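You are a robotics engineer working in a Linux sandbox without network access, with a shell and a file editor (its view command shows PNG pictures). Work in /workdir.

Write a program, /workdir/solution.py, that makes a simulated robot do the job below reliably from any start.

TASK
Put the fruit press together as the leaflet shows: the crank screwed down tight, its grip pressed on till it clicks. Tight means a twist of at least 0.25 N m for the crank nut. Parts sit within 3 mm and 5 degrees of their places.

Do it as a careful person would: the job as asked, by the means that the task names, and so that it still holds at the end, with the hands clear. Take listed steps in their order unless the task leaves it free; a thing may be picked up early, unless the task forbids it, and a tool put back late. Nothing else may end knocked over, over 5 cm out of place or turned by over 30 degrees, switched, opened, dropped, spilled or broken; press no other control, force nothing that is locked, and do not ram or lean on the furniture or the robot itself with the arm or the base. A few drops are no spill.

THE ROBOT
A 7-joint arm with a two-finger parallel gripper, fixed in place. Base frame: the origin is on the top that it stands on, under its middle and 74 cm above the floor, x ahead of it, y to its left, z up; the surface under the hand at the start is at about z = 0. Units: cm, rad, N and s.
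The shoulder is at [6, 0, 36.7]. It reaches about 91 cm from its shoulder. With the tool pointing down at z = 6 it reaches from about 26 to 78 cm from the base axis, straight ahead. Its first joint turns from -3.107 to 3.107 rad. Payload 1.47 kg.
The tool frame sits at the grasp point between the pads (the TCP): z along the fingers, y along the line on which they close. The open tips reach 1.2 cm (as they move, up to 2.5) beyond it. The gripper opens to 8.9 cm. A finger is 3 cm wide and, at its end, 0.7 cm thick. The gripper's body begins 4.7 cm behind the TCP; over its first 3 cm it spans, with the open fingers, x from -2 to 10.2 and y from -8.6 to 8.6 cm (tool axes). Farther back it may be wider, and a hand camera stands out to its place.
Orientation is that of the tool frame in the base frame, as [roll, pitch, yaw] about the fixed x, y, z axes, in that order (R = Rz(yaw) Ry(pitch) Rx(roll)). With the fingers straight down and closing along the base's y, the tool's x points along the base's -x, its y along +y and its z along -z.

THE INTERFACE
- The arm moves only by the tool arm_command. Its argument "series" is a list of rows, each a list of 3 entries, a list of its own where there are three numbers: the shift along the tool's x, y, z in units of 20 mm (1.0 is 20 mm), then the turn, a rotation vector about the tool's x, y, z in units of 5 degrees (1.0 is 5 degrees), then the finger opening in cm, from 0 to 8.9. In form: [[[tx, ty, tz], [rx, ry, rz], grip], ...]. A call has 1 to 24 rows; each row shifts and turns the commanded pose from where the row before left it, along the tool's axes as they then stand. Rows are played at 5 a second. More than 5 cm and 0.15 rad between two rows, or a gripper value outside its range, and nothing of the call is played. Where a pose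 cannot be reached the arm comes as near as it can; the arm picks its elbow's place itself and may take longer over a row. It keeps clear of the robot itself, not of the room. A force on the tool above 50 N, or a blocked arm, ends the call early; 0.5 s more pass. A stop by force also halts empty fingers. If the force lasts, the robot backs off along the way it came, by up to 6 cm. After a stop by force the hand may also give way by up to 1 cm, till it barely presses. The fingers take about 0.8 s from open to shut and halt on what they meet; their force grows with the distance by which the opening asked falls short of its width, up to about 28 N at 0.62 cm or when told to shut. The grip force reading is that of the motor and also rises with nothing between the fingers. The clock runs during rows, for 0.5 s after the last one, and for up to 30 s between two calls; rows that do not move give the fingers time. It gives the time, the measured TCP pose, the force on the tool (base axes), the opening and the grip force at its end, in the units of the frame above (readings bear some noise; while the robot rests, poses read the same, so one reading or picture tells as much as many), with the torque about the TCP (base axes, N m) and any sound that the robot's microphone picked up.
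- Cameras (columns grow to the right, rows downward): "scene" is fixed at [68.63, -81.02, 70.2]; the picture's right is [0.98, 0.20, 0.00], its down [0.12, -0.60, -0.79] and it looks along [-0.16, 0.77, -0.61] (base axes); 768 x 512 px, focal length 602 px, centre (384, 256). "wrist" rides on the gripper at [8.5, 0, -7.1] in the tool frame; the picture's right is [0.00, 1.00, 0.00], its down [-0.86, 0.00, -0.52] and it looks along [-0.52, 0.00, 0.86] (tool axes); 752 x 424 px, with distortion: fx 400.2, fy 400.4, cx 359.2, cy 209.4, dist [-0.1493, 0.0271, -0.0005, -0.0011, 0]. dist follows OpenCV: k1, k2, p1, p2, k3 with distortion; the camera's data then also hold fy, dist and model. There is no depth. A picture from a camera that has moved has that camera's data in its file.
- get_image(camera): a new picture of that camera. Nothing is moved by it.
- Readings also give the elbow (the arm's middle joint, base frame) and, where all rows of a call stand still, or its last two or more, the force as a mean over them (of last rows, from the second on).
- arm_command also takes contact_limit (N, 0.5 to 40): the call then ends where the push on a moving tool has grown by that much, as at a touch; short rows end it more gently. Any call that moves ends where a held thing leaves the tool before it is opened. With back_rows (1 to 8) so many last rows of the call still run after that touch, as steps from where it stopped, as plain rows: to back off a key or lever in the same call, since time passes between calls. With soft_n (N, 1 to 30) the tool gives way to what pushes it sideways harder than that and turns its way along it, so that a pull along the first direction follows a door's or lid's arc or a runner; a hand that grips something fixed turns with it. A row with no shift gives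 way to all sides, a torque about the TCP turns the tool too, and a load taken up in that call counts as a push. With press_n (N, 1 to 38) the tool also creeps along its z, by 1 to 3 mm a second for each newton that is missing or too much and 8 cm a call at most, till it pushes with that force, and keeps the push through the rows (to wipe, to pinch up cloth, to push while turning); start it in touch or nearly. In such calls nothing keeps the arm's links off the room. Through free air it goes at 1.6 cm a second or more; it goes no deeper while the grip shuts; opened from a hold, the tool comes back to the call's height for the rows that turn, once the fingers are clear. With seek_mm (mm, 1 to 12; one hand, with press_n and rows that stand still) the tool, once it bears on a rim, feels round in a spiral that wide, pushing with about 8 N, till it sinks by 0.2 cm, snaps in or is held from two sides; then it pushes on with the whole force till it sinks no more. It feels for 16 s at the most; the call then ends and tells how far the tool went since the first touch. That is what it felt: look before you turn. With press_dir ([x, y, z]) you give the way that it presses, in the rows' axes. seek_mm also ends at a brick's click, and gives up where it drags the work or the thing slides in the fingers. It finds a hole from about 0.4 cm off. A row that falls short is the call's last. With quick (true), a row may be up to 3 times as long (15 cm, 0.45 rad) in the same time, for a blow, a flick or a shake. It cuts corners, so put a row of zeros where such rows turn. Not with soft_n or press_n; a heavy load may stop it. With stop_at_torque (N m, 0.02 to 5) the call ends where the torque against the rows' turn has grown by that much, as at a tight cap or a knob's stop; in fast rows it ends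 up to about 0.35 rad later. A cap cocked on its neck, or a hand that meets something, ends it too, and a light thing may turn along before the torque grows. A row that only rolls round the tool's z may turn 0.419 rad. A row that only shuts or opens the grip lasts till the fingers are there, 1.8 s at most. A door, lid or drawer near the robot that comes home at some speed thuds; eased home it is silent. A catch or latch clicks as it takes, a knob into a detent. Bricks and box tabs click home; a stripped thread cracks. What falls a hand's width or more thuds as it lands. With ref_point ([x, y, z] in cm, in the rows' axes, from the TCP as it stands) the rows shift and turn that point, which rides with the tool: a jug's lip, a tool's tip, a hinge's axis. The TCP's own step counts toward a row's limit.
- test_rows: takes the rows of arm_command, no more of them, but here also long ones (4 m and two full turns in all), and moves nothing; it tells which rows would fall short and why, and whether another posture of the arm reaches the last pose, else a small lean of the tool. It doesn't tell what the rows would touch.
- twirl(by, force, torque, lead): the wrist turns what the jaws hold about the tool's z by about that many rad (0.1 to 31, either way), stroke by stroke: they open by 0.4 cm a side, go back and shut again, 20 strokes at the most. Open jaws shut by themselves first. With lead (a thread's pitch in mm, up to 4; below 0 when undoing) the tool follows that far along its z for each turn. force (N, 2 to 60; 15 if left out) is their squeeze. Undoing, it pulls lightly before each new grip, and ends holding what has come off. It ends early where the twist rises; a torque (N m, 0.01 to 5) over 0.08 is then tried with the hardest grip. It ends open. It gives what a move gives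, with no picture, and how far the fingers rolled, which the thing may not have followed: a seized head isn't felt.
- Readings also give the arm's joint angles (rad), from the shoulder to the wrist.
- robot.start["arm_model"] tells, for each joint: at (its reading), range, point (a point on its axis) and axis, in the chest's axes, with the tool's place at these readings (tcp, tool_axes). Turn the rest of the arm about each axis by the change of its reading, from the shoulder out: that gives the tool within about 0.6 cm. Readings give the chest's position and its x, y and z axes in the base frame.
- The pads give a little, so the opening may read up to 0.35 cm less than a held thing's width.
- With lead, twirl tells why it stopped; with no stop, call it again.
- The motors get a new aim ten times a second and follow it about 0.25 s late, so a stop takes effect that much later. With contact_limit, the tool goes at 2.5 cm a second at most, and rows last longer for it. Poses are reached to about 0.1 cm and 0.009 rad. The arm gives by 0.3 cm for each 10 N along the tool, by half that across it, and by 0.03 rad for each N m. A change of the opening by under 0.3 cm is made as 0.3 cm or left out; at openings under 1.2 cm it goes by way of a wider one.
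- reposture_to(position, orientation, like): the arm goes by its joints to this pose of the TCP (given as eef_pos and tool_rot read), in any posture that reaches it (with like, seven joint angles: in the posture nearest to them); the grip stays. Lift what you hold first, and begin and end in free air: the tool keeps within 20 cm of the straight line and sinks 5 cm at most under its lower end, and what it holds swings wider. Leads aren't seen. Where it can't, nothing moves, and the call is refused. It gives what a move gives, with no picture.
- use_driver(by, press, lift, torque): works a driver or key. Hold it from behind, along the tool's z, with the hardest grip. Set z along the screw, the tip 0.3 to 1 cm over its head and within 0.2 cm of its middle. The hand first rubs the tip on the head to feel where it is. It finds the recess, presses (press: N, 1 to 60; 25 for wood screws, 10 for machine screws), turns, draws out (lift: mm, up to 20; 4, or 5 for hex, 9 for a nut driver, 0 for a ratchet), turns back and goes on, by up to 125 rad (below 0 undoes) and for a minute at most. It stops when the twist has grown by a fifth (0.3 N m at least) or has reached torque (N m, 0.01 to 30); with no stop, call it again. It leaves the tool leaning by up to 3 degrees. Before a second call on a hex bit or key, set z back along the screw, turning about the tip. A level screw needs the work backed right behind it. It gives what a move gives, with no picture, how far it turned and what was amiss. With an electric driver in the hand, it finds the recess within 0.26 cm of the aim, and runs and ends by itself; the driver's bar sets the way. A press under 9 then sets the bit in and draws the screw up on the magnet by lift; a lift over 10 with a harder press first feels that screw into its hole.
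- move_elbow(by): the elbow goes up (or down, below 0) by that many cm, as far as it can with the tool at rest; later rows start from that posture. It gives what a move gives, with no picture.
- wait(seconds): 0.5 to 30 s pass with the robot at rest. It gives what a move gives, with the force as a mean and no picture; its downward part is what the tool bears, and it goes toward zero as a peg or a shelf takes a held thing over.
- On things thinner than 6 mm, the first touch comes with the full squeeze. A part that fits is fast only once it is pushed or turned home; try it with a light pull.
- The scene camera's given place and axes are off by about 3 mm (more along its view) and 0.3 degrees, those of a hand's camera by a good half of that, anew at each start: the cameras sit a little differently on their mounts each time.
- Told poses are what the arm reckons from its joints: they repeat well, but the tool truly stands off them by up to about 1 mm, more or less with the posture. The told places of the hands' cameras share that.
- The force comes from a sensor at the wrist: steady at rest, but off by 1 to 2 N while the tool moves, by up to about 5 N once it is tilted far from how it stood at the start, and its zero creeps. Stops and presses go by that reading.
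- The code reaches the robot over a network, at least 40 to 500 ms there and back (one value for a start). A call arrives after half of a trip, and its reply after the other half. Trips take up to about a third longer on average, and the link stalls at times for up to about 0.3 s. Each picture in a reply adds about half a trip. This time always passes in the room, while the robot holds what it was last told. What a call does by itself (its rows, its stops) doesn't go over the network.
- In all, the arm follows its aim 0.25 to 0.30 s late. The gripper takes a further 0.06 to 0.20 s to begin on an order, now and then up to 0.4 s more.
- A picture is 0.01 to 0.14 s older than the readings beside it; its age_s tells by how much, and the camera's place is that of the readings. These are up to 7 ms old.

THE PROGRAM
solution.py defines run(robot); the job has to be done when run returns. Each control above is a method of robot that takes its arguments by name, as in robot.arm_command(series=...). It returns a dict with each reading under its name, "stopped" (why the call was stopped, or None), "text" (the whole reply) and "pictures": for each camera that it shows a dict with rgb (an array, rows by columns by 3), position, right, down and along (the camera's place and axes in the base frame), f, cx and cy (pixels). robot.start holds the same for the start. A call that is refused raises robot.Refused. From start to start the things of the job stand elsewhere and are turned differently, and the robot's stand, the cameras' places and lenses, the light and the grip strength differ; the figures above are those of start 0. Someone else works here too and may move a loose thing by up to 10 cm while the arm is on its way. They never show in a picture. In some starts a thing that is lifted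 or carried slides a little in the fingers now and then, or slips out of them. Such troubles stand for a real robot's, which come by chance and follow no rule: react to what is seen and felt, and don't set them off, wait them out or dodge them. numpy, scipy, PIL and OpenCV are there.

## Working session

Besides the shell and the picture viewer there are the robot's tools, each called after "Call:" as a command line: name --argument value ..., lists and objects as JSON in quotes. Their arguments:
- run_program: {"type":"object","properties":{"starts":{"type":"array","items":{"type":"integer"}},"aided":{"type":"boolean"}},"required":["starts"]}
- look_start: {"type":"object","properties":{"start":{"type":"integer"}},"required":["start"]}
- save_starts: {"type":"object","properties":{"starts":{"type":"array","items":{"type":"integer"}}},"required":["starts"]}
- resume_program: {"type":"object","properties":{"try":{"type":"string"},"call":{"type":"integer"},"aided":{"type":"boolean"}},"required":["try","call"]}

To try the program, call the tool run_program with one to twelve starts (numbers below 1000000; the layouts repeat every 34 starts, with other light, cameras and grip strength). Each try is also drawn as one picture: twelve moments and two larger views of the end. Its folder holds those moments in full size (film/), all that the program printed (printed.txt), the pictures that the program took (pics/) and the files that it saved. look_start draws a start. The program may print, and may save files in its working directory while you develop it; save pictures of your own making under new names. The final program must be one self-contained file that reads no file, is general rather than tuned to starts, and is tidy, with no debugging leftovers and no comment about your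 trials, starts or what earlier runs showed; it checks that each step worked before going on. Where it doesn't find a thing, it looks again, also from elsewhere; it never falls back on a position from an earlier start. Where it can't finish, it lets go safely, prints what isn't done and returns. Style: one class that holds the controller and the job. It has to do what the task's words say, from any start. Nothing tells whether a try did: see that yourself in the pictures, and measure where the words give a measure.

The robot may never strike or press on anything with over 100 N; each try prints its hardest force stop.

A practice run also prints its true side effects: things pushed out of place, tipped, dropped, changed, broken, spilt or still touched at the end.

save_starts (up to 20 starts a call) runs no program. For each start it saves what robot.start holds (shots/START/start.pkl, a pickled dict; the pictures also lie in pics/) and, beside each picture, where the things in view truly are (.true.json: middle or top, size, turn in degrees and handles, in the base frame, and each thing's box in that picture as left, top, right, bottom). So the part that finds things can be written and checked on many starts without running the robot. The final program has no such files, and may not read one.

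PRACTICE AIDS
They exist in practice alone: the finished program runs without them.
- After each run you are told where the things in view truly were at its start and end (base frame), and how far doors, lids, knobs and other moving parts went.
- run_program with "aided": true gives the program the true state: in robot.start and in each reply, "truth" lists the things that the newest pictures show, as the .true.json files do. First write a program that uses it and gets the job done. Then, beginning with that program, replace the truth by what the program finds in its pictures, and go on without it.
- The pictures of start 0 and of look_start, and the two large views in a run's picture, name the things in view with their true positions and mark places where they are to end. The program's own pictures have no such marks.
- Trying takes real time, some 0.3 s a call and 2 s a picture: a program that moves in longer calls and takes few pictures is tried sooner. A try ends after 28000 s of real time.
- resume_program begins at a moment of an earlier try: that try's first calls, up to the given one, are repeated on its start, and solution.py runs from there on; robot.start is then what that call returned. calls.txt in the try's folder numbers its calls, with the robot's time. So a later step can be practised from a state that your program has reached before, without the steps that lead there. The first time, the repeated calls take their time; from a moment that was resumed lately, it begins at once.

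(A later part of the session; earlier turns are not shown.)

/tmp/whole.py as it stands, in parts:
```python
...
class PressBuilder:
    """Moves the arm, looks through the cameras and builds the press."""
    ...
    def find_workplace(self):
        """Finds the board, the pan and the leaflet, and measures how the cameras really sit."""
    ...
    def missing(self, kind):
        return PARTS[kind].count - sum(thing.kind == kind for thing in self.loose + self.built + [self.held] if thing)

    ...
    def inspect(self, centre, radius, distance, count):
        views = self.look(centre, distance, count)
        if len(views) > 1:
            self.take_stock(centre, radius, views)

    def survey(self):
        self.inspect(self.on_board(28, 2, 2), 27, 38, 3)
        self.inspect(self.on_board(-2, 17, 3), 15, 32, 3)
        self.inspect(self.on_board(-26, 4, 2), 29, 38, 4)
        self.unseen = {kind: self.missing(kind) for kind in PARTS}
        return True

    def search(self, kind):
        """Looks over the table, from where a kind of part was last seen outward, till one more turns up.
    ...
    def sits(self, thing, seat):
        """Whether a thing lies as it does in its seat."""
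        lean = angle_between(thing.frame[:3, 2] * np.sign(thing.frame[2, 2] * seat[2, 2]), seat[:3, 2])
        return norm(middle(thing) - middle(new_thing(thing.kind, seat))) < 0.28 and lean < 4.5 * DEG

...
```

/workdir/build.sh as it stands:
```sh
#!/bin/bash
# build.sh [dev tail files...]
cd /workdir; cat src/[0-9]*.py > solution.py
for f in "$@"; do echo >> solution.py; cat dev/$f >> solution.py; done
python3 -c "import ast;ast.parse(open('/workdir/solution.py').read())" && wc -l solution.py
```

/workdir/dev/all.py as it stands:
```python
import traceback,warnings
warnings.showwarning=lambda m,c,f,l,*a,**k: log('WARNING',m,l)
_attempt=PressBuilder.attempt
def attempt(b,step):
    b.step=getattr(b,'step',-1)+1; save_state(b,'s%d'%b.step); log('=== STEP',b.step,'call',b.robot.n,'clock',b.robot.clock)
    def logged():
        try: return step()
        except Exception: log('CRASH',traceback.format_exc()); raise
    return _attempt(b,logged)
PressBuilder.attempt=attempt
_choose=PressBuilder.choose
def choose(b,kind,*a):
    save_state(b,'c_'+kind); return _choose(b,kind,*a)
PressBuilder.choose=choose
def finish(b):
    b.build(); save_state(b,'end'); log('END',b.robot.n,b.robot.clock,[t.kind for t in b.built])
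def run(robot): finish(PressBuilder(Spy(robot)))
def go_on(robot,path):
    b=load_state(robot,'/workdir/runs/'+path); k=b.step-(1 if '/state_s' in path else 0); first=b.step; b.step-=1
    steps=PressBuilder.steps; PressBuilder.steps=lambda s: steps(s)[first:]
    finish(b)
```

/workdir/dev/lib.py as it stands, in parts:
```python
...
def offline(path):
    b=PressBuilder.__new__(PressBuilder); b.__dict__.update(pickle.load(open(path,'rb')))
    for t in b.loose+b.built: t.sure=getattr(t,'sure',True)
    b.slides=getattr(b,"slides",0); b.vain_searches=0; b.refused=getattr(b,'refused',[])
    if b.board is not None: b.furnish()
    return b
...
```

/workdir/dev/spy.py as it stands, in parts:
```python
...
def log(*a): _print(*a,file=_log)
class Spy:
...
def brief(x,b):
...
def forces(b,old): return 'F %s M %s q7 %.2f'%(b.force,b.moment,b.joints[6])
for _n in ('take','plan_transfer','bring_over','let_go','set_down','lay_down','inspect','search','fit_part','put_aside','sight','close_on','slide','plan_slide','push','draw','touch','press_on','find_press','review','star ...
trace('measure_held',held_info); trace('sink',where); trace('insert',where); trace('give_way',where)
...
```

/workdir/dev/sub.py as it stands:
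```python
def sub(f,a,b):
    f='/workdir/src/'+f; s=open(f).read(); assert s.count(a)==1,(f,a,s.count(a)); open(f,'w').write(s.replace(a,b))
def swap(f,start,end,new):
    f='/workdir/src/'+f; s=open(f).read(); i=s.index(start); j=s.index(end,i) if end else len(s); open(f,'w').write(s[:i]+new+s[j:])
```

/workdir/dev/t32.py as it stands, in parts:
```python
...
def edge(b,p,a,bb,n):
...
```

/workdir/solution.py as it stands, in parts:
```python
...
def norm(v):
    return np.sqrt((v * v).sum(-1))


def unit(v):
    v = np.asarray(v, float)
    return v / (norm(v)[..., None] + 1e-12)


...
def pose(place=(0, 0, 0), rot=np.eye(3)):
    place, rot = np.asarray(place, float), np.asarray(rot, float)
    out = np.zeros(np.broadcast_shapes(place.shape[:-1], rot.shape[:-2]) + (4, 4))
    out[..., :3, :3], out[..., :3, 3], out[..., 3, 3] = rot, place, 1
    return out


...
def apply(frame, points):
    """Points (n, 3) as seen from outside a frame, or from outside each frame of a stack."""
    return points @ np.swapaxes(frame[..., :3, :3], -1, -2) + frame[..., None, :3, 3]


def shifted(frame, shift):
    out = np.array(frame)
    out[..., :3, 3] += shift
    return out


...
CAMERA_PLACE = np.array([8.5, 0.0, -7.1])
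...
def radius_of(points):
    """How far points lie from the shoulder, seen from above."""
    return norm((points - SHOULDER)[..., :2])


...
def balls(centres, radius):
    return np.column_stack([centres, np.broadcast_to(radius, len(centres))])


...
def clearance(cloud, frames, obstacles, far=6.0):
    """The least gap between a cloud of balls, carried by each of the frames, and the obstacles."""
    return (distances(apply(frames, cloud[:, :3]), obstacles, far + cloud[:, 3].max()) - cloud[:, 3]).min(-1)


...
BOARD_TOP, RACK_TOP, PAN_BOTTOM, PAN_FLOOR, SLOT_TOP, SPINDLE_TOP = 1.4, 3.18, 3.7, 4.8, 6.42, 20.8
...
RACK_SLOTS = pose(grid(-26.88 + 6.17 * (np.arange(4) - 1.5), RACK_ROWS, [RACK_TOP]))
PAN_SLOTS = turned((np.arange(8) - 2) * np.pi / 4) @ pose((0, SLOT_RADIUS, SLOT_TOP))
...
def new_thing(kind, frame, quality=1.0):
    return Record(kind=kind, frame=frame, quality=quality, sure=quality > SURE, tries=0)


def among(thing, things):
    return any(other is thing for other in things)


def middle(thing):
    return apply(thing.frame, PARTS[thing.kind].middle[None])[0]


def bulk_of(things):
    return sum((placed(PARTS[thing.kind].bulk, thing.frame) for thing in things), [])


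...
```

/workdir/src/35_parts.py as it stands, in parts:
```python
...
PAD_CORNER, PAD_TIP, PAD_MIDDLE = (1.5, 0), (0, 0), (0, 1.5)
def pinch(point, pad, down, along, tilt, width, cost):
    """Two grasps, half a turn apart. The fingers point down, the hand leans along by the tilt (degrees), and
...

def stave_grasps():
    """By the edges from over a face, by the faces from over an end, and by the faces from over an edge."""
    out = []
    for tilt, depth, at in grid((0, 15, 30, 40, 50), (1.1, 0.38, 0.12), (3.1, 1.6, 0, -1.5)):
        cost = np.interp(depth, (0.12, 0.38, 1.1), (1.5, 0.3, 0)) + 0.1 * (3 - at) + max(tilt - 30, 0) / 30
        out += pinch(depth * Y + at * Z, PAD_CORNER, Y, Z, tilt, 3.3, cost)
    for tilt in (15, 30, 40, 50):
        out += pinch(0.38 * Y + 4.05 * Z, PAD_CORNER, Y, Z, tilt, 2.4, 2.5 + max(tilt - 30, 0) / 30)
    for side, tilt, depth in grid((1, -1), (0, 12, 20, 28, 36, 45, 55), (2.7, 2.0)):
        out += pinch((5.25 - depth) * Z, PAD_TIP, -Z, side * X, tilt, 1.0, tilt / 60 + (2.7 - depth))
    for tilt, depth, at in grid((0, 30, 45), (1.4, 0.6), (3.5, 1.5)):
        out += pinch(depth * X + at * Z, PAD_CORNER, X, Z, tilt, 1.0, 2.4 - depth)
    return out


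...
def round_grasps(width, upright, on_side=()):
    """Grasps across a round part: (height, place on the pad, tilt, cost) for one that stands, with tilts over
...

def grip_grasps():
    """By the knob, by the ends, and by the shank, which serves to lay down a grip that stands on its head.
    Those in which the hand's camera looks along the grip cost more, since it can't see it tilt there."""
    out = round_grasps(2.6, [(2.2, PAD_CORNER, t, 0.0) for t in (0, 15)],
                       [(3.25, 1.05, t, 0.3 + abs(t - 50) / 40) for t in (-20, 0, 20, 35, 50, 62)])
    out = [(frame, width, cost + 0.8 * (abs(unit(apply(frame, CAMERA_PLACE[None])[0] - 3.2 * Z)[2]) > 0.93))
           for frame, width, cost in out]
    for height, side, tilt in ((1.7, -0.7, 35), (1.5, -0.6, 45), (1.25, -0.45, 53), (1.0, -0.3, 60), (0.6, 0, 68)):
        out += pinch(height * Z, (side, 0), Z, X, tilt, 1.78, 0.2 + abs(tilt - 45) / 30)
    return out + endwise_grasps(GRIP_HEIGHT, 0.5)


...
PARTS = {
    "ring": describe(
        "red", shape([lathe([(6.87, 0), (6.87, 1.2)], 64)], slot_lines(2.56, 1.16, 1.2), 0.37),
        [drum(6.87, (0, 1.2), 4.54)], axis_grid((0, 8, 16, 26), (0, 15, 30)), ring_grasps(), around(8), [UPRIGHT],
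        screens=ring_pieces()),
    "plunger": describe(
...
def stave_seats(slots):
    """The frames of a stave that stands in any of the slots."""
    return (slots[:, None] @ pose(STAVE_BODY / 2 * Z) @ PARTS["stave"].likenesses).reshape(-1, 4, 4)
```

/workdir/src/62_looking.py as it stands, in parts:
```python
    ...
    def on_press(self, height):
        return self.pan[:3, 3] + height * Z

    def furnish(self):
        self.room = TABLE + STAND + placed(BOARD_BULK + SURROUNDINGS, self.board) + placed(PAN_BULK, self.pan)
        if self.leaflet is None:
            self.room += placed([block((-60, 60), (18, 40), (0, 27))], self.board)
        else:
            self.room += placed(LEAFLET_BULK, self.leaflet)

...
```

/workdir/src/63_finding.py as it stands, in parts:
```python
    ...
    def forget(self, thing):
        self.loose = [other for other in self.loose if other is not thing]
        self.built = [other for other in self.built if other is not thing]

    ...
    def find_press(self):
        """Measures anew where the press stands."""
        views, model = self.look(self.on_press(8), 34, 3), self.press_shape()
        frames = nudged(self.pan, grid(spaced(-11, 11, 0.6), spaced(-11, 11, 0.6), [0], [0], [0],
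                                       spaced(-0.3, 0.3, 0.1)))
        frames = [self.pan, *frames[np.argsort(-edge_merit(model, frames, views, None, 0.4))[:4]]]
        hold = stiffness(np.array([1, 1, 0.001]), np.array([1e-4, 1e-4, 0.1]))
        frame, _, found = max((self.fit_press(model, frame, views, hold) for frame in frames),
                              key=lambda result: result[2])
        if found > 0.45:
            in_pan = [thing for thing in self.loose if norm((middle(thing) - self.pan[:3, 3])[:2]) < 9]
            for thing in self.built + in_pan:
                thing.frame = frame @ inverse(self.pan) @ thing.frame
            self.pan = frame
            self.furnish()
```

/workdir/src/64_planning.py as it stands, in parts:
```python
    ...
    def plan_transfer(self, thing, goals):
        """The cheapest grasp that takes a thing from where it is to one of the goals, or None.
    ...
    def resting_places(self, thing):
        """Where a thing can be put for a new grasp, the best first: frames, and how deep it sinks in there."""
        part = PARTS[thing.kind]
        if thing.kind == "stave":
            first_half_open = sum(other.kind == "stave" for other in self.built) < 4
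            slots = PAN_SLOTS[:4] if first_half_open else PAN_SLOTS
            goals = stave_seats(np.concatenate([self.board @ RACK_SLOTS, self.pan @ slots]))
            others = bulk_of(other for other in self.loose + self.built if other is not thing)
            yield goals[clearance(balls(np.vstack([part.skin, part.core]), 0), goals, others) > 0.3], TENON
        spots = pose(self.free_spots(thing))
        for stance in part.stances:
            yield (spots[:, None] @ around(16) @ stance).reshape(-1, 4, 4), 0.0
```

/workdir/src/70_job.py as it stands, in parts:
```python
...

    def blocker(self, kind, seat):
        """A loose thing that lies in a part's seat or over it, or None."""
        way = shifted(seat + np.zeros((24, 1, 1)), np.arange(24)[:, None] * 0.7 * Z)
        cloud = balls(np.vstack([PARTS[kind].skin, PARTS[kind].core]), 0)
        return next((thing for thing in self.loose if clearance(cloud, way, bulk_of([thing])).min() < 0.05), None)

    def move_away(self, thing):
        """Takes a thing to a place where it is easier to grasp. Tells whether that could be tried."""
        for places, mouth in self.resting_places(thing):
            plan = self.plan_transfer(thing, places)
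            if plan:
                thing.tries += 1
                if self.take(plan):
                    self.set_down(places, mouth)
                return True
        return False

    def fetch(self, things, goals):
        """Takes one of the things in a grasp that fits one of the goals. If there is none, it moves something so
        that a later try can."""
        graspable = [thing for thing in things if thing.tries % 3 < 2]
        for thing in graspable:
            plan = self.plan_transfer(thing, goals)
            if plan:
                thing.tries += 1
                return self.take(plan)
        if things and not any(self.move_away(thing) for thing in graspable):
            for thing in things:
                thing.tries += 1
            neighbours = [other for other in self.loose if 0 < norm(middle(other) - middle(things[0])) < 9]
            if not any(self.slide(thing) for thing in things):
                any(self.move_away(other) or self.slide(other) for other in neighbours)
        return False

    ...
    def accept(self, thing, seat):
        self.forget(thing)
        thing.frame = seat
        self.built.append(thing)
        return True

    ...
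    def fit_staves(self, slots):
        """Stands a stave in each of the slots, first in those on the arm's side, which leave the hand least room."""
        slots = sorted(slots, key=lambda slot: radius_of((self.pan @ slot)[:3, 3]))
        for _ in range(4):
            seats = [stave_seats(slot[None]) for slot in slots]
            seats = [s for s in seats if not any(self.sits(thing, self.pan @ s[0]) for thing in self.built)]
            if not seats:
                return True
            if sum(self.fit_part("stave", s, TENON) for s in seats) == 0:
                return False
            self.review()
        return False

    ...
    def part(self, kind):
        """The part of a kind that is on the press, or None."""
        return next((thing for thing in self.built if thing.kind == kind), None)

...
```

```bash
cd /workdir && python3 - <<'E'
exec(open('/workdir/dev/sub.py').read())
sub('35_parts.py','''def stave_grasps():
    """By the edges from over a face, by the faces from over an end, and by the faces from over an edge."""
    out = []
''','''def unless_end_on(grasps, point, extra):
    """The grasps, at an extra cost for those in which the hand's camera looks along the part toward the point,
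    since it can't see the part tilt there."""
    return [(frame, width, cost + extra * (abs(unit(apply(frame, CAMERA_PLACE[None])[0] - point)[2]) > 0.93))
            for frame, width, cost in grasps]


def stave_grasps():
    """By the edges from over a face, by the faces from over an end, and by the faces from over an edge."""
    out = []
''')
sub('35_parts.py','''    for tilt in (15, 30, 40, 50):
        out += pinch(0.38 * Y + 4.05 * Z, PAD_CORNER, Y, Z, tilt, 2.4, 2.5 + max(tilt - 30, 0) / 30)
''','''    for tilt, depth, at in ((0, 1.1, 4.6), (0, 0.5, 4.6), (0, 1.1, 5.5), (15, 1.1, 4.6), (15, 1.1, 5.5), (30, 1.4, 4.6)):
        out += pinch(depth * Y + at * Z, PAD_CORNER, Y, Z, tilt, 3.3, at - depth - 1.3)
    for tilt in (15, 30, 40, 50):
        out += pinch(0.38 * Y + 4.05 * Z, PAD_CORNER, Y, Z, tilt, 2.4, 2.5 + max(tilt - 30, 0) / 30)
    out = unless_end_on(out, 0 * Z, 0.5)
''')
swap('35_parts.py','''def grip_grasps():''','''    for height, side, tilt in ((1.7''','''def grip_grasps():
    """By the knob, by the ends, and by the shank, which serves to lay down a grip that stands on its head."""
    out = round_grasps(2.6, [(2.2, PAD_CORNER, t, 0.0) for t in (0, 15)],
                       [(3.25, 1.05, t, 0.3 + abs(t - 50) / 40) for t in (-20, 0, 20, 35, 50, 62)])
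    out = unless_end_on(out, 3.2 * Z, 0.8)
''')
sub('35_parts.py','def unless_end_on(','def dearer_end_on(')
sub('35_parts.py','unless_end_on(out, 0','dearer_end_on(out, 0')
sub('35_parts.py','unless_end_on(out, 3','dearer_end_on(out, 3')
sub('62_looking.py','''    def furnish(self):''','''    def in_pan(self, thing):
        offset = middle(thing) - self.on_press(PAN_FLOOR)
        return norm(offset[:2]) < 10 and offset[2] > 0

    def furnish(self):''')
sub('63_finding.py','''            in_pan = [thing for thing in self.loose if norm((middle(thing) - self.pan[:3, 3])[:2]) < 9]
            for thing in self.built + in_pan:
''','''            for thing in self.built + list(filter(self.in_pan, self.loose)):
''')
sub('64_planning.py','''            slots = PAN_SLOTS[:4] if first_half_open else PAN_SLOTS
''','''            cluttered = any(self.in_pan(other) for other in self.loose if other is not thing)
            slots = PAN_SLOTS[:0 if cluttered else 4 if first_half_open else 8]
''')
swap('70_job.py','''    def blocker(self''','''    def move_away''','''    def blocker(self, kind, seat):
        """A loose thing that lies in a part's seat or over it, or None. Before another stave goes in, whatever else
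        lies in the pan counts too."""
        way = shifted(seat + np.zeros((24, 1, 1)), np.arange(24)[:, None] * 0.7 * Z)
        cloud = balls(np.vstack([PARTS[kind].skin, PARTS[kind].core]), 0)
        things = [thing for thing in self.loose if clearance(cloud, way, bulk_of([thing])).min() < 0.05]
        things += filter(self.in_pan, self.loose) if kind == "stave" else []
        return things[0] if things else None

''')
sub('70_job.py','''    def fetch(self, things, goals):''','''    def make_room(self, thing):
        """Takes out a stave that stands by a thing that has fallen into the pan. Tells whether that could be tried."""
        if not self.in_pan(thing) or self.part("ring"):
            return False
        staves = [other for other in self.built + self.loose
                  if other.kind == "stave" and other is not thing and self.in_pan(other)]
        for stave in sorted(staves, key=lambda other: norm(middle(other) - middle(thing))):
            seated = among(stave, self.built)
            self.forget(stave)
            self.loose.append(stave)
            if self.move_away(stave):
                return True
            if seated:
                self.accept(stave, stave.frame)
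        return False

    def fetch(self, things, goals):''')
sub('70_job.py','''        if things and not any(self.move_away(thing) for thing in graspable):
''','''        if things and not any(map(self.move_away, graspable)) and not any(map(self.make_room, graspable)):
''')
sub('70_job.py','''        for _ in range(4):
            seats = [stave_seats(slot[None])''','''        for _ in range(6):
            seats = [stave_seats(slot[None])''')
E
./build.sh; awk 'length>120' solution.py; sed -n '/^def among/,/^$/p;/^def new_thing/,/^$/p' solution.py
sed -i 's/near=min(b.built,key=.*/near=min(b.built,key=lambda o:norm(middle(o)-middle(t)))/' dev/t39.py; time OMP_NUM_THREADS=1 timeout 550 python3 dev/t39.py 160
cat > dev/t40.py <<'E'
exec(open('/workdir/dev/lib.py').read())
from multiprocessing import Pool
def one(path):
    b=offline(path); out=''
    for k in range(8):
        b.built=[new_thing('stave',b.pan@PAN_SLOTS[s]@pose(3.75*Z)) for s in range(8) if s!=k]
        t=new_thing('stave',b.pan@PAN_SLOTS[k]@pose(3.75*Z)); b.loose=[t]
        rack=stave_seats(b.board@RACK_SLOTS); p=b.plan_transfer(t,rack)
        q=None
        if p: t.frame=p.put.frame; q=b.plan_transfer(t,b.pan@stave_seats(PAN_SLOTS[k:k+1]))
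        out+=' %s%s'%('o' if p else '-','i' if q else '-')
    return '%s r%.0f %s'%(path.split('/')[-2],radius_of(b.pan[:3,3]),out)
P={}
for path in sorted(glob.glob('/workdir/runs/0[34]*/state_s3_*.pkl')):
    if path.split('/')[-2]>='037':
        b=offline(path); P[tuple((b.pan[:2,3]/2).round())+(round(np.arctan2(b.pan[1,0],b.pan[0,0]),1),)]=path
with Pool(2) as p:
    for s in p.imap(one,P.values()): print(s,flush=True)
E
time OMP_NUM_THREADS=1 timeout 400 python3 dev/t40.py
```

```text
2624 solution.py
    for tilt, depth, at in ((0, 1.1, 4.6), (0, 0.5, 4.6), (0, 1.1, 5.5), (15, 1.1, 4.6), (15, 1.1, 5.5), (30, 1.4, 4.6)):
def new_thing(kind, frame, quality=1.0):
    return Record(kind=kind, frame=frame, quality=quality, sure=quality > SURE, tries=0)

def among(thing, things):
    return any(other is thing for other in things)

[(('away', 0), 15), (('away', 1), 5), (('away', 2), 3), (('direct', 0), 111), (('direct', 1), 18), (('direct', 2), 7), (('direct', 3), 1)]
040_start112 r45  oi oi oi oi oi oi oi oi
037_start12 r46  oi oi oi oi oi oi oi oi
043_start140 r39  oi oi oi oi oi oi oi oi
040_start118 r46  oi oi oi oi oi oi oi oi
037_start17 r31  oi oi oi oi oi oi oi oi
043_start172 r36  oi oi oi oi oi oi oi oi
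040_start124 r26  oi oi oi oi oi oi oi oi
038_start25 r40  oi oi oi oi oi oi oi oi
038_start24 r30  oi oi oi oi oi oi oi oi
039_start28 r47  oi oi oi oi oi oi oi oi
039_start29 r36  oi oi oi oi oi oi oi oi
040_start132 r38  oi oi oi oi oi oi oi oi
043_start146 r45  oi oi oi oi oi oi oi oi
real	0m50.179s
user	1m36.262s
sys	0m1.825s

real	1m49.539s
user	3m29.380s
sys	0m3.071s
```

```bash
cd /workdir && python3 - <<'E'
exec(open('/workdir/dev/sub.py').read())
swap('35_parts.py','''    for tilt, depth, at in ((0, 1.1, 4.6)''','''    for tilt in (15, 30, 40, 50):''','')
E
sed -i "s/'put_grip','on_pin'): trace/'put_grip','on_pin','make_room','move_away'): trace/" dev/spy.py
cat > dev/e5.py <<'E'
def run(robot):
    robot.start['pictures']={c:robot.get_image(camera=c)['pictures'][c] for c in ('scene','wrist')}
    b=PressBuilder(Spy(robot)); b.opening=b.width
    log(b.find_workplace()); b.survey(); b.inspect(b.on_press(9),12,28,4)
    for t in list(b.loose):
        for s in b.pan@PAN_SLOTS@pose(3.75*Z):
            if t.kind=='stave' and b.sits(t,s): b.accept(t,s)
    b.unseen={k:b.missing(k) for k in PARTS}
    log([brief(t,b) for t in b.loose],len(b.built)); b.step=1
    steps=PressBuilder.steps; PressBuilder.steps=lambda s: steps(s)[2:5]
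    finish(b)
E
./build.sh spy.py e5.py
```

```text
2734 solution.py
```

Call:
resume_program --try "049_start205" --call 244

```text
start 205: the program crashed; ended at 584 s after 90 calls; force stops 0; side effects: none; picture: runs/050_start205/film.png
truly, at the start (base frame, cm): oak stave middle [28.9, 30.4, 3.6], turned -41.0 degrees; oak stave middle [29.1, 17.9, 3.6], turned 140.0 degrees; oak stave middle [25.9, 39.8, 1.9], turned -112.0 degrees; oak stave middle [19.9, 38.7, 5.3], turned -128.0 degrees; oak stave middle [13.4, 29.8, 1.9], turned 135.0 degrees; oak stave middle [22.6, 31.0, 1.9], turned -126.0 degrees; oak stave middle [38.3, 14.1, 1.9], turned 35.0 degrees; oak stave middle [53.4, 18.2, 5.3], turned 46.0 degrees; slotted ring middle [54.4, -18.4, 2.0], turned -45.0 degrees; pressing plunger middle [76.9, -21.0, 7.0], turned 22.0 degrees; spacer block middle [63.9, -26.3, 2.9], turned 51.0 degrees; thrust washer middle [15.8, 8.6, 1.8], turned -32.0 degrees; crank nut middle [60.7, -9.1, 2.7], turned 126.0 degrees; crank grip middle [29.2, 9.3, 2.6], turned 154.0 degrees
truly, at the end (base frame, cm): oak stave middle [47.3, -0.5, 8.6], turned 88.0 degrees; oak stave middle [46.3, -3.9, 10.2], turned -135.0 degrees; oak stave middle [25.9, 39.8, 1.9], turned -112.0 degrees; oak stave middle [46.3, 3.9, 10.2], turned -45.0 degrees; oak stave middle [13.4, 29.8, 1.9], turned 135.0 degrees; oak stave middle [22.6, 31.0, 1.9], turned -126.0 degrees; oak stave middle [38.3, 14.1, 1.9], turned 35.0 degrees; oak stave middle [42.4, 5.5, 10.2], turned 180.0 degrees; slotted ring middle [54.4, -18.4, 2.0], turned -45.0 degrees; pressing plunger middle [76.9, -21.0, 7.0], turned 22.0 degrees; spacer block middle [63.9, -26.3,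 2.9], turned 51.0 degrees; thrust washer middle [15.8, 8.6, 1.8], turned -32.0 degrees; crank nut middle [60.7, -9.1, 2.7], turned 126.0 degrees; crank grip middle [29.2, 9.3, 2.6], turned 154.0 degrees; press pan middle [41.5, -0.9, 11.1], turned -45.0 degrees; fruit press board middle [44.2, 1.8, 1.6], turned -45.0 degrees
Traceback (most recent call last):
  File "solution.py", line 2734, in run
    finish(b)
    ^^^^^^
NameError: name 'finish' is not defined
```

```bash
cd /workdir && cat runs/050_start205/log.txt | cut -c1-400; grep -n "def finish" dev/*.py; ./build.sh spy.py all.py e5.py
```

```text
True
inspect([ 63.61 -18.35   2.  ], 27, 38, 3) -> None [calls 40-49 pic 15 cpu 7] 
inspect([52.88 13.43  3.  ], 15, 32, 3) -> None [calls 50-59 pic 18 cpu 5] 
inspect([26.69 21.11  2.  ], 29, 38, 4) -> None [calls 60-72 pic 22 cpu 10] 
inspect([42.32 -0.04  9.  ], 12, 28, 4) -> None [calls 73-88 pic 26 cpu 8] 
['ring[21.46 -4.68  1.96] t0 q0.86', 'plunger[39.11  9.35  6.86] t0 q0.82', 'spacer[33.7  -3.58  2.8 ] t0 q0.87', 'nut[19.32  6.41  2.57] t92 q0.77', 'stave[-12.77   7.16   1.88] t90 q0.90', 'washer[-24.9  -12.68   1.92] t3 q0.86', 'grip[-15.91  -2.78   2.64] t80 q0.82', 'stave[-35.76   7.96   1.83] t90 q0.81', 'stave[-39.61  16.55   1.81] t90 q0.80', 'stave[-41.47   0.54   1.89] t88 q0.76', 'stav
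dev/all.py:15:def finish(b):
2756 solution.py
```

Call:
resume_program --try "049_start205" --call 244

```text
start 205: the program ran to its end; ended at 1406 s after 530 calls; force stops 0; side effects: none; picture: runs/051_start205/film.png
truly, at the start (base frame, cm): oak stave middle [28.9, 30.4, 3.6], turned -41.0 degrees; oak stave middle [29.1, 17.9, 3.6], turned 140.0 degrees; oak stave middle [25.9, 39.8, 1.9], turned -112.0 degrees; oak stave middle [19.9, 38.7, 5.3], turned -128.0 degrees; oak stave middle [13.4, 29.8, 1.9], turned 135.0 degrees; oak stave middle [22.6, 31.0, 1.9], turned -126.0 degrees; oak stave middle [38.3, 14.1, 1.9], turned 35.0 degrees; oak stave middle [53.4, 18.2, 5.3], turned 46.0 degrees; slotted ring middle [54.4, -18.4, 2.0], turned -45.0 degrees; pressing plunger middle [76.9, -21.0, 7.0], turned 22.0 degrees; spacer block middle [63.9, -26.3, 2.9], turned 51.0 degrees; thrust washer middle [15.8, 8.6, 1.8], turned -32.0 degrees; crank nut middle [60.7, -9.1, 2.7], turned 126.0 degrees; crank grip middle [29.2, 9.3, 2.6], turned 154.0 degrees
truly, at the end (base frame, cm): oak stave middle [47.9, 0.0, 10.2], turned 90.0 degrees; oak stave middle [46.3, -3.9, 10.2], turned -135.0 degrees; oak stave middle [38.5, -3.9, 10.2], turned -45.0 degrees; oak stave middle [46.3, 3.9, 10.2], turned -45.0 degrees; oak stave middle [36.9, 0.0, 10.2], turned 90.0 degrees; oak stave middle [42.4, -5.5, 10.2], turned 0.0 degrees; oak stave middle [38.5, 3.9, 10.2], turned -135.0 degrees; oak stave middle [42.4, 5.5, 10.2], turned 180.0 degrees; slotted ring middle [42.4, -0.1, 14.5], turned 45.0 degrees; pressing plunger middle [76.9, -21.0, 7.0], turned 22.0 degrees; spacer block middle [63.9, -26.3, 2.9], turned 51.0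 degrees; thrust washer middle [15.8, 8.6, 1.8], turned -32.0 degrees; crank nut middle [60.7, -9.1, 2.7], turned 126.0 degrees; crank grip middle [29.2, 9.3, 2.6], turned 154.0 degrees; press pan middle [41.5, -0.9, 11.1], turned -45.0 degrees; fruit press board middle [44.2, 1.8, 1.6], turned -45.0 degrees
The press is put together.
```

```bash
cd /workdir && grep -v "^ *press \|measure_held\|  sink(\|sight(\|close_on" runs/051_start205/log.txt | cut -c1-170 | sed -n 6,75p
```

```text
['ring[21.43 -4.61  2.07] t0 q0.91', 'plunger[39.11  9.35  6.93] t0 q0.90', 'spacer[33.69 -3.5   3.01] t1 q0.94', 'nut[19.33  6.42  2.73] t90 q0.75', 'stave[3.77 3.1  8.6
=== STEP 2 call 86 clock 580.3
put_aside() -> None [calls 87-86 pic 26 cpu 0] 
 inspect([47.17 -0.53  8.68], 12, 25, 2) -> None [calls 87-95 pic 28 cpu 2] 
 plan_transfer(stave[3.79 3.05 8.67] t51 q0.84, arr) -> None [calls 96-95 pic 28 cpu 0] 
  plan_transfer(stave[3.79 3.05 8.67] t51 q0.84, arr) -> None [calls 96-95 pic 28 cpu 0] 
  plan_transfer(stave[3.79 3.05 8.67] t51 q0.84, arr) -> None [calls 96-95 pic 28 cpu 0] 
 move_away(stave[3.79 3.05 8.67] t51 q0.84) -> False [calls 96-95 pic 28 cpu 0] 
   plan_transfer(stave[ 5.48  0.   10.17] t0 q0.70, arr) -> plan(stave g128 w1.0 c1.3 tilt 20/20 open 3.2/3.2) [calls 96-95 pic 28 cpu 4] 
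   take(plan(stave g128 w1.0 c1.3 tilt 20/20 open 3.2/3.2)) -> True [calls 96-105 pic 30 cpu 0] 
    bring_over(arr, 2.30) -> visit(tilt 20 open 3.4) [calls 106-111 pic 32 cpu 1] 
    insert(arr, 1.50) -> True [calls 112-115 pic 32 cpu 0] at [-29.94  13.55   6.79] F [ 0.5 -0.2  3.8]
    let_go(3.35) -> stave[-29.94  13.55   6.79] t0 q1.00 [calls 116-117 pic 32 cpu 0] 
   set_down(arr, 1.50) -> True [calls 106-117 pic 32 cpu 1] 
  move_away(stave[ 5.48  0.   10.17] t0 q0.70) -> True [calls 96-117 pic 32 cpu 4] 
 make_room(stave[3.79 3.05 8.67] t51 q0.84) -> True [calls 96-117 pic 32 cpu 4] 
 put_aside() -> None [calls 118-117 pic 32 cpu 0] 
 inspect([47.15 -0.58  8.67], 12, 25, 2) -> None [calls 118-124 pic 34 cpu 2] 
 plan_transfer(stave[3.77 3.02 8.7 ] t51 q0.85, arr) -> plan(stave g195 w1.0 c5.6 tilt 68/45 open 1.8/3.2) [calls 125-124 pic 34 cpu 1] 
 take(plan(stave g195 w1.0 c5.6 tilt 68/45 open 1.8/3.2)) -> True [calls 125-136 pic 36 cpu 0] 
 bring_over(arr, 2.30) -> visit(tilt 46 open 3.4) [calls 137-142 pic 38 cpu 0] 
 insert(arr, 1.50) -> True [calls 143-146 pic 38 cpu 0] at [ 3.93  3.9  10.08] F [-0.6  0.1  0. ]
 let_go(3.35) -> stave[ 3.93  3.9  10.08] t0 q1.00 [calls 147-148 pic 38 cpu 0] 
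   seen_in True 1 [ 0.1  -0.04 -0.1 ] [0.26 1.42 0.11] q0.89
 confirm(stave[ 3.87  3.87 10.17] t0 q0.89, arr) -> True [calls 149-149 pic 39 cpu 0] 
fit_part(stave, arr, 1.50) -> True [calls 87-149 pic 39 cpu 11] 
review() -> True [calls 150-164 pic 42 cpu 1] 
 inspect([30.62 30.64  6.79], 12, 25, 2) -> None [calls 165-170 pic 44 cpu 3] 
 plan_transfer(stave[-29.39  13.63   6.64] t4 q0.71, arr) -> plan(stave g157 w1.0 c1.2 tilt 16/20 open 3.2/3.2) [calls 171-170 pic 44 cpu 1] 
 take(plan(stave g157 w1.0 c1.2 tilt 16/20 open 3.2/3.2)) -> True [calls 171-181 pic 46 cpu 0] 
 bring_over(arr, 2.30) -> visit(tilt 15 open 3.4) [calls 182-187 pic 48 cpu 1] 
 insert(arr, 1.50) -> True [calls 188-191 pic 48 cpu 0] at [ 5.48 -0.02 10.06] F [0.5 0.8 3.6]
 let_go(3.35) -> stave[ 5.48 -0.02 10.06] t0 q1.00 [calls 192-193 pic 48 cpu 0] 
   seen_in True 1 [-0.12  0.1  -0.16] [-0.11  0.3  -0.16] q0.93
 confirm(stave[ 5.48  0.   10.17] t0 q0.93, arr) -> True [calls 194-194 pic 49 cpu 0] 
fit_part(stave, arr, 1.50) -> True [calls 165-194 pic 49 cpu 5] 
review() -> True [calls 195-206 pic 52 cpu 1] 
=== STEP 3 call 206 clock 807.0
put_aside() -> None [calls 207-206 pic 52 cpu 0] 
 inspect([13.27 29.68  2.  ], 12, 25, 2) -> None [calls 207-214 pic 54 cpu 2] 
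 plan_transfer(stave[-41.58   0.72   2.1 ] t90 q0.88, arr) -> None [calls 215-214 pic 54 cpu 0] 
  plan_transfer(stave[-41.58   0.72   2.1 ] t90 q0.88, arr) -> plan(stave g60 w3.3 c3.3 tilt 30/60 open 5.5/5.5) [calls 215-214 pic 54 cpu 1] 
   call 222 arm_command {'contact_limit': 15} F [ 0.1  0.6 -0.3] M [-0.09  0.04  0.03] w 2.4 | stopped in row 5: the held thing left the tool; the commanded pose is now t
  take(plan(stave g60 w3.3 c3.3 tilt 30/60 open 5.5/5.5)) -> False [calls 215-223 pic 55 cpu 0] 
 move_away(stave[-41.58   0.72   2.1 ] t90 q0.88) -> True [calls 215-223 pic 55 cpu 1] 
 put_aside() -> None [calls 224-223 pic 55 cpu 0] 
  inspect([13.32 29.71  2.  ], 17, 31, 3) -> None [calls 224-232 pic 58 cpu 3] 
  inspect([13.09 29.89  2.3 ], 9, 24, 3) -> None [calls 233-244 pic 61 cpu 2] 
 search(stave) -> None [calls 224-244 pic 61 cpu 5] 
 inspect([13.27 29.89  2.07], 12, 25, 2) -> None [calls 245-251 pic 63 cpu 2] 
 plan_transfer(stave[-41.76   0.69   1.9 ] t90 q0.89, arr) -> None [calls 252-251 pic 63 cpu 0] 
  plan_transfer(stave[-41.76   0.69   1.9 ] t90 q0.89, arr) -> plan(stave g60 w3.3 c3.3 tilt 30/60 open 5.5/5.5) [calls 252-251 pic 63 cpu 1] 
  take(plan(stave g60 w3.3 c3.3 tilt 30/60 open 5.5/5.5)) -> True [calls 252-264 pic 65 cpu 0] 
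   refused 266 reposture_to it found no way there; [ 0.52 -0.03 -0.07  2.39 -0.56  0.49  0.39] [-0.26 -0.   -0.02  2.47 -1.29 -0.39  0.49]
   bring_over(arr, 2.30) -> visit(tilt 61 open 5.7) [calls 265-275 pic 67 cpu 1] 
   insert(arr, 1.50) -> True [calls 276-279 pic 67 cpu 0] at [-0.24 -5.5  10.06] F [-0.4 -0.2  2.4]
   let_go(5.67) -> stave[-0.24 -5.5  10.06] t0 q1.00 [calls 280-281 pic 67 cpu 0] 
  set_down(arr, 1.50) -> True [calls 265-281 pic 67 cpu 1] 
 move_away(stave[-41.76   0.69   1.9 ] t90 q0.89) -> True [calls 252-281 pic 67 cpu 2] 
 put_aside() -> None [calls 282-281 pic 67 cpu 0] 
 inspect([38.26 -3.81 10.06], 12, 25, 2) -> None [calls 282-293 pic 69 cpu 1] 
 plan_transfer(stave[-0.07 -5.55 10.15] t0 q0.60, arr) -> plan(stave g132 w1.0 c1.7 tilt 28/28 open 3.2/3.2) [calls 294-293 pic 69 cpu 1] 
 take(plan(stave g132 w1.0 c1.7 tilt 28/28 open 3.2/3.2)) -> True [calls 294-306 pic 71 cpu 1] 
 bring_over(arr, 2.30) -> visit(tilt 28 open 3.4) [calls 307-313 pic 73 cpu 1] 
 insert(arr, 1.50) -> True [calls 314-317 pic 73 cpu 0] at [-3.83 -3.85 10.08] F [-0.1  1.7 -0.6]
 let_go(3.35) -> stave[-3.83 -3.85 10.08] t0 q1.00 [calls 318-319 pic 73 cpu 0] 
   seen_in True 1 [-0.05  0.03 -0.02] [-0.24  0.77 -0.2 ] q0.96
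 confirm(stave[-3.87 -3.87 10.17] t0 q0.96, arr) -> True [calls 320-320 pic 74 cpu 0] 
fit_part(stave, arr, 1.50) -> True [calls 207-320 pic 74 cpu 16] 
 inspect([38.14 14.15  2.  ], 12, 25, 2) -> None [calls 321-328 pic 76 cpu 1] 
```

```bash
cd /workdir && python3 - <<'E'
import glob,re,os,collections
takes=collections.Counter(); ev=[]
for f in sorted(glob.glob('/workdir/runs/0[2-5]*/log.txt')):
    run=f.split('/')[-2]
    if run[:3]<'028': continue
    L=open(f).read().split('\n'); kind=None
    for i,l in enumerate(L):
        m=re.search(r'take\(plan\((\w+) ',l)
        if m: kind=m.group(1); takes[kind]+=1
        if 'left the tool' in l:
            nxt=next((x.strip() for x in L[i+1:i+8] if re.match(r' *(take|bring_over|insert|sink|set_down|start_thread|lay_down|put_grip)\(',x)),'')
            m=re.search(r'take\(plan\((\w+) ',nxt)
            ev.append((m.group(1) if m else kind,nxt.split('(')[0],l.split()[2],run))
print(takes)
print(collections.Counter(e[:3] for e in ev))
print([e for e in ev if e[0]!='stave'])
E
```

```text
Counter({'stave': 542, 'grip': 63, 'ring': 54, 'washer': 54, 'plunger': 50, 'nut': 47, 'spacer': 46})
Counter({('stave', 'take', 'arm_command'): 18, ('stave', 'bring_over', 'reposture_to'): 5, ('washer', 'take', 'arm_command'): 3, ('ring', 'lay_down', 'reposture_to'): 2, ('washer', 'bring_over', 'arm_command'): 1, ('washer', 'bring_over', '649'): 1, ('ring', 'lay_down', '504'): 1, ('nut', 'lay_down', 'reposture_to'): 1, ('nut', 'lay_down', '697'): 1, ('stave', 'bring_over', '672'): 1, ('ring', 'take', 'arm_command'): 1, ('ring', 'lay_down', '578'): 1, ('ring', 'bring_over', 'reposture_to'): 1, ('ring', 'bring_over', '661'): 1, ('stave', 'bring_over', '483'): 1, ('stave', 'bring_over', '120'): 1, ('stave', 'bring_over', '378'): 1, ('stave',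 'bring_over', '355'): 1, ('ring', 'bring_over', 'arm_command'): 1, ('grip', 'bring_over', 'arm_command'): 1})
[('washer', 'bring_over', 'arm_command', '029_start2'), ('washer', 'bring_over', '649', '029_start2'), ('ring', 'lay_down', 'reposture_to', '029_start6'), ('ring', 'lay_down', '504', '029_start6'), ('washer', 'take', 'arm_command', '030_start11'), ('washer', 'take', 'arm_command', '030_start16'), ('nut', 'lay_down', 'reposture_to', '030_start17'), ('nut', 'lay_down', '697', '030_start17'), ('ring', 'take', 'arm_command', '030_start8'), ('ring', 'lay_down', 'reposture_to', '037_start10'), ('ring', 'lay_down', '578', '037_start10'), ('ring', 'bring_over', 'reposture_to', '037_start13'), ('ring', 'bring_over', '661', '037_start13'), ('washer', 'take', 'arm_command', '039_start31'), ('ring', 'bring_over', 'arm_command', '040_start132'), ('grip', 'bring_over', 'arm_command', '044_start146')]
```

```bash
cd /workdir && ./build.sh && awk 'length>120' solution.py; cp solution.py dev/final_052.py && md5sum solution.py && tail -4 solution.py
```

```text
2622 solution.py
3ed213218a9faa675b5c7b462d7d365f  solution.py


def run(robot):
    PressBuilder(robot).build()
```

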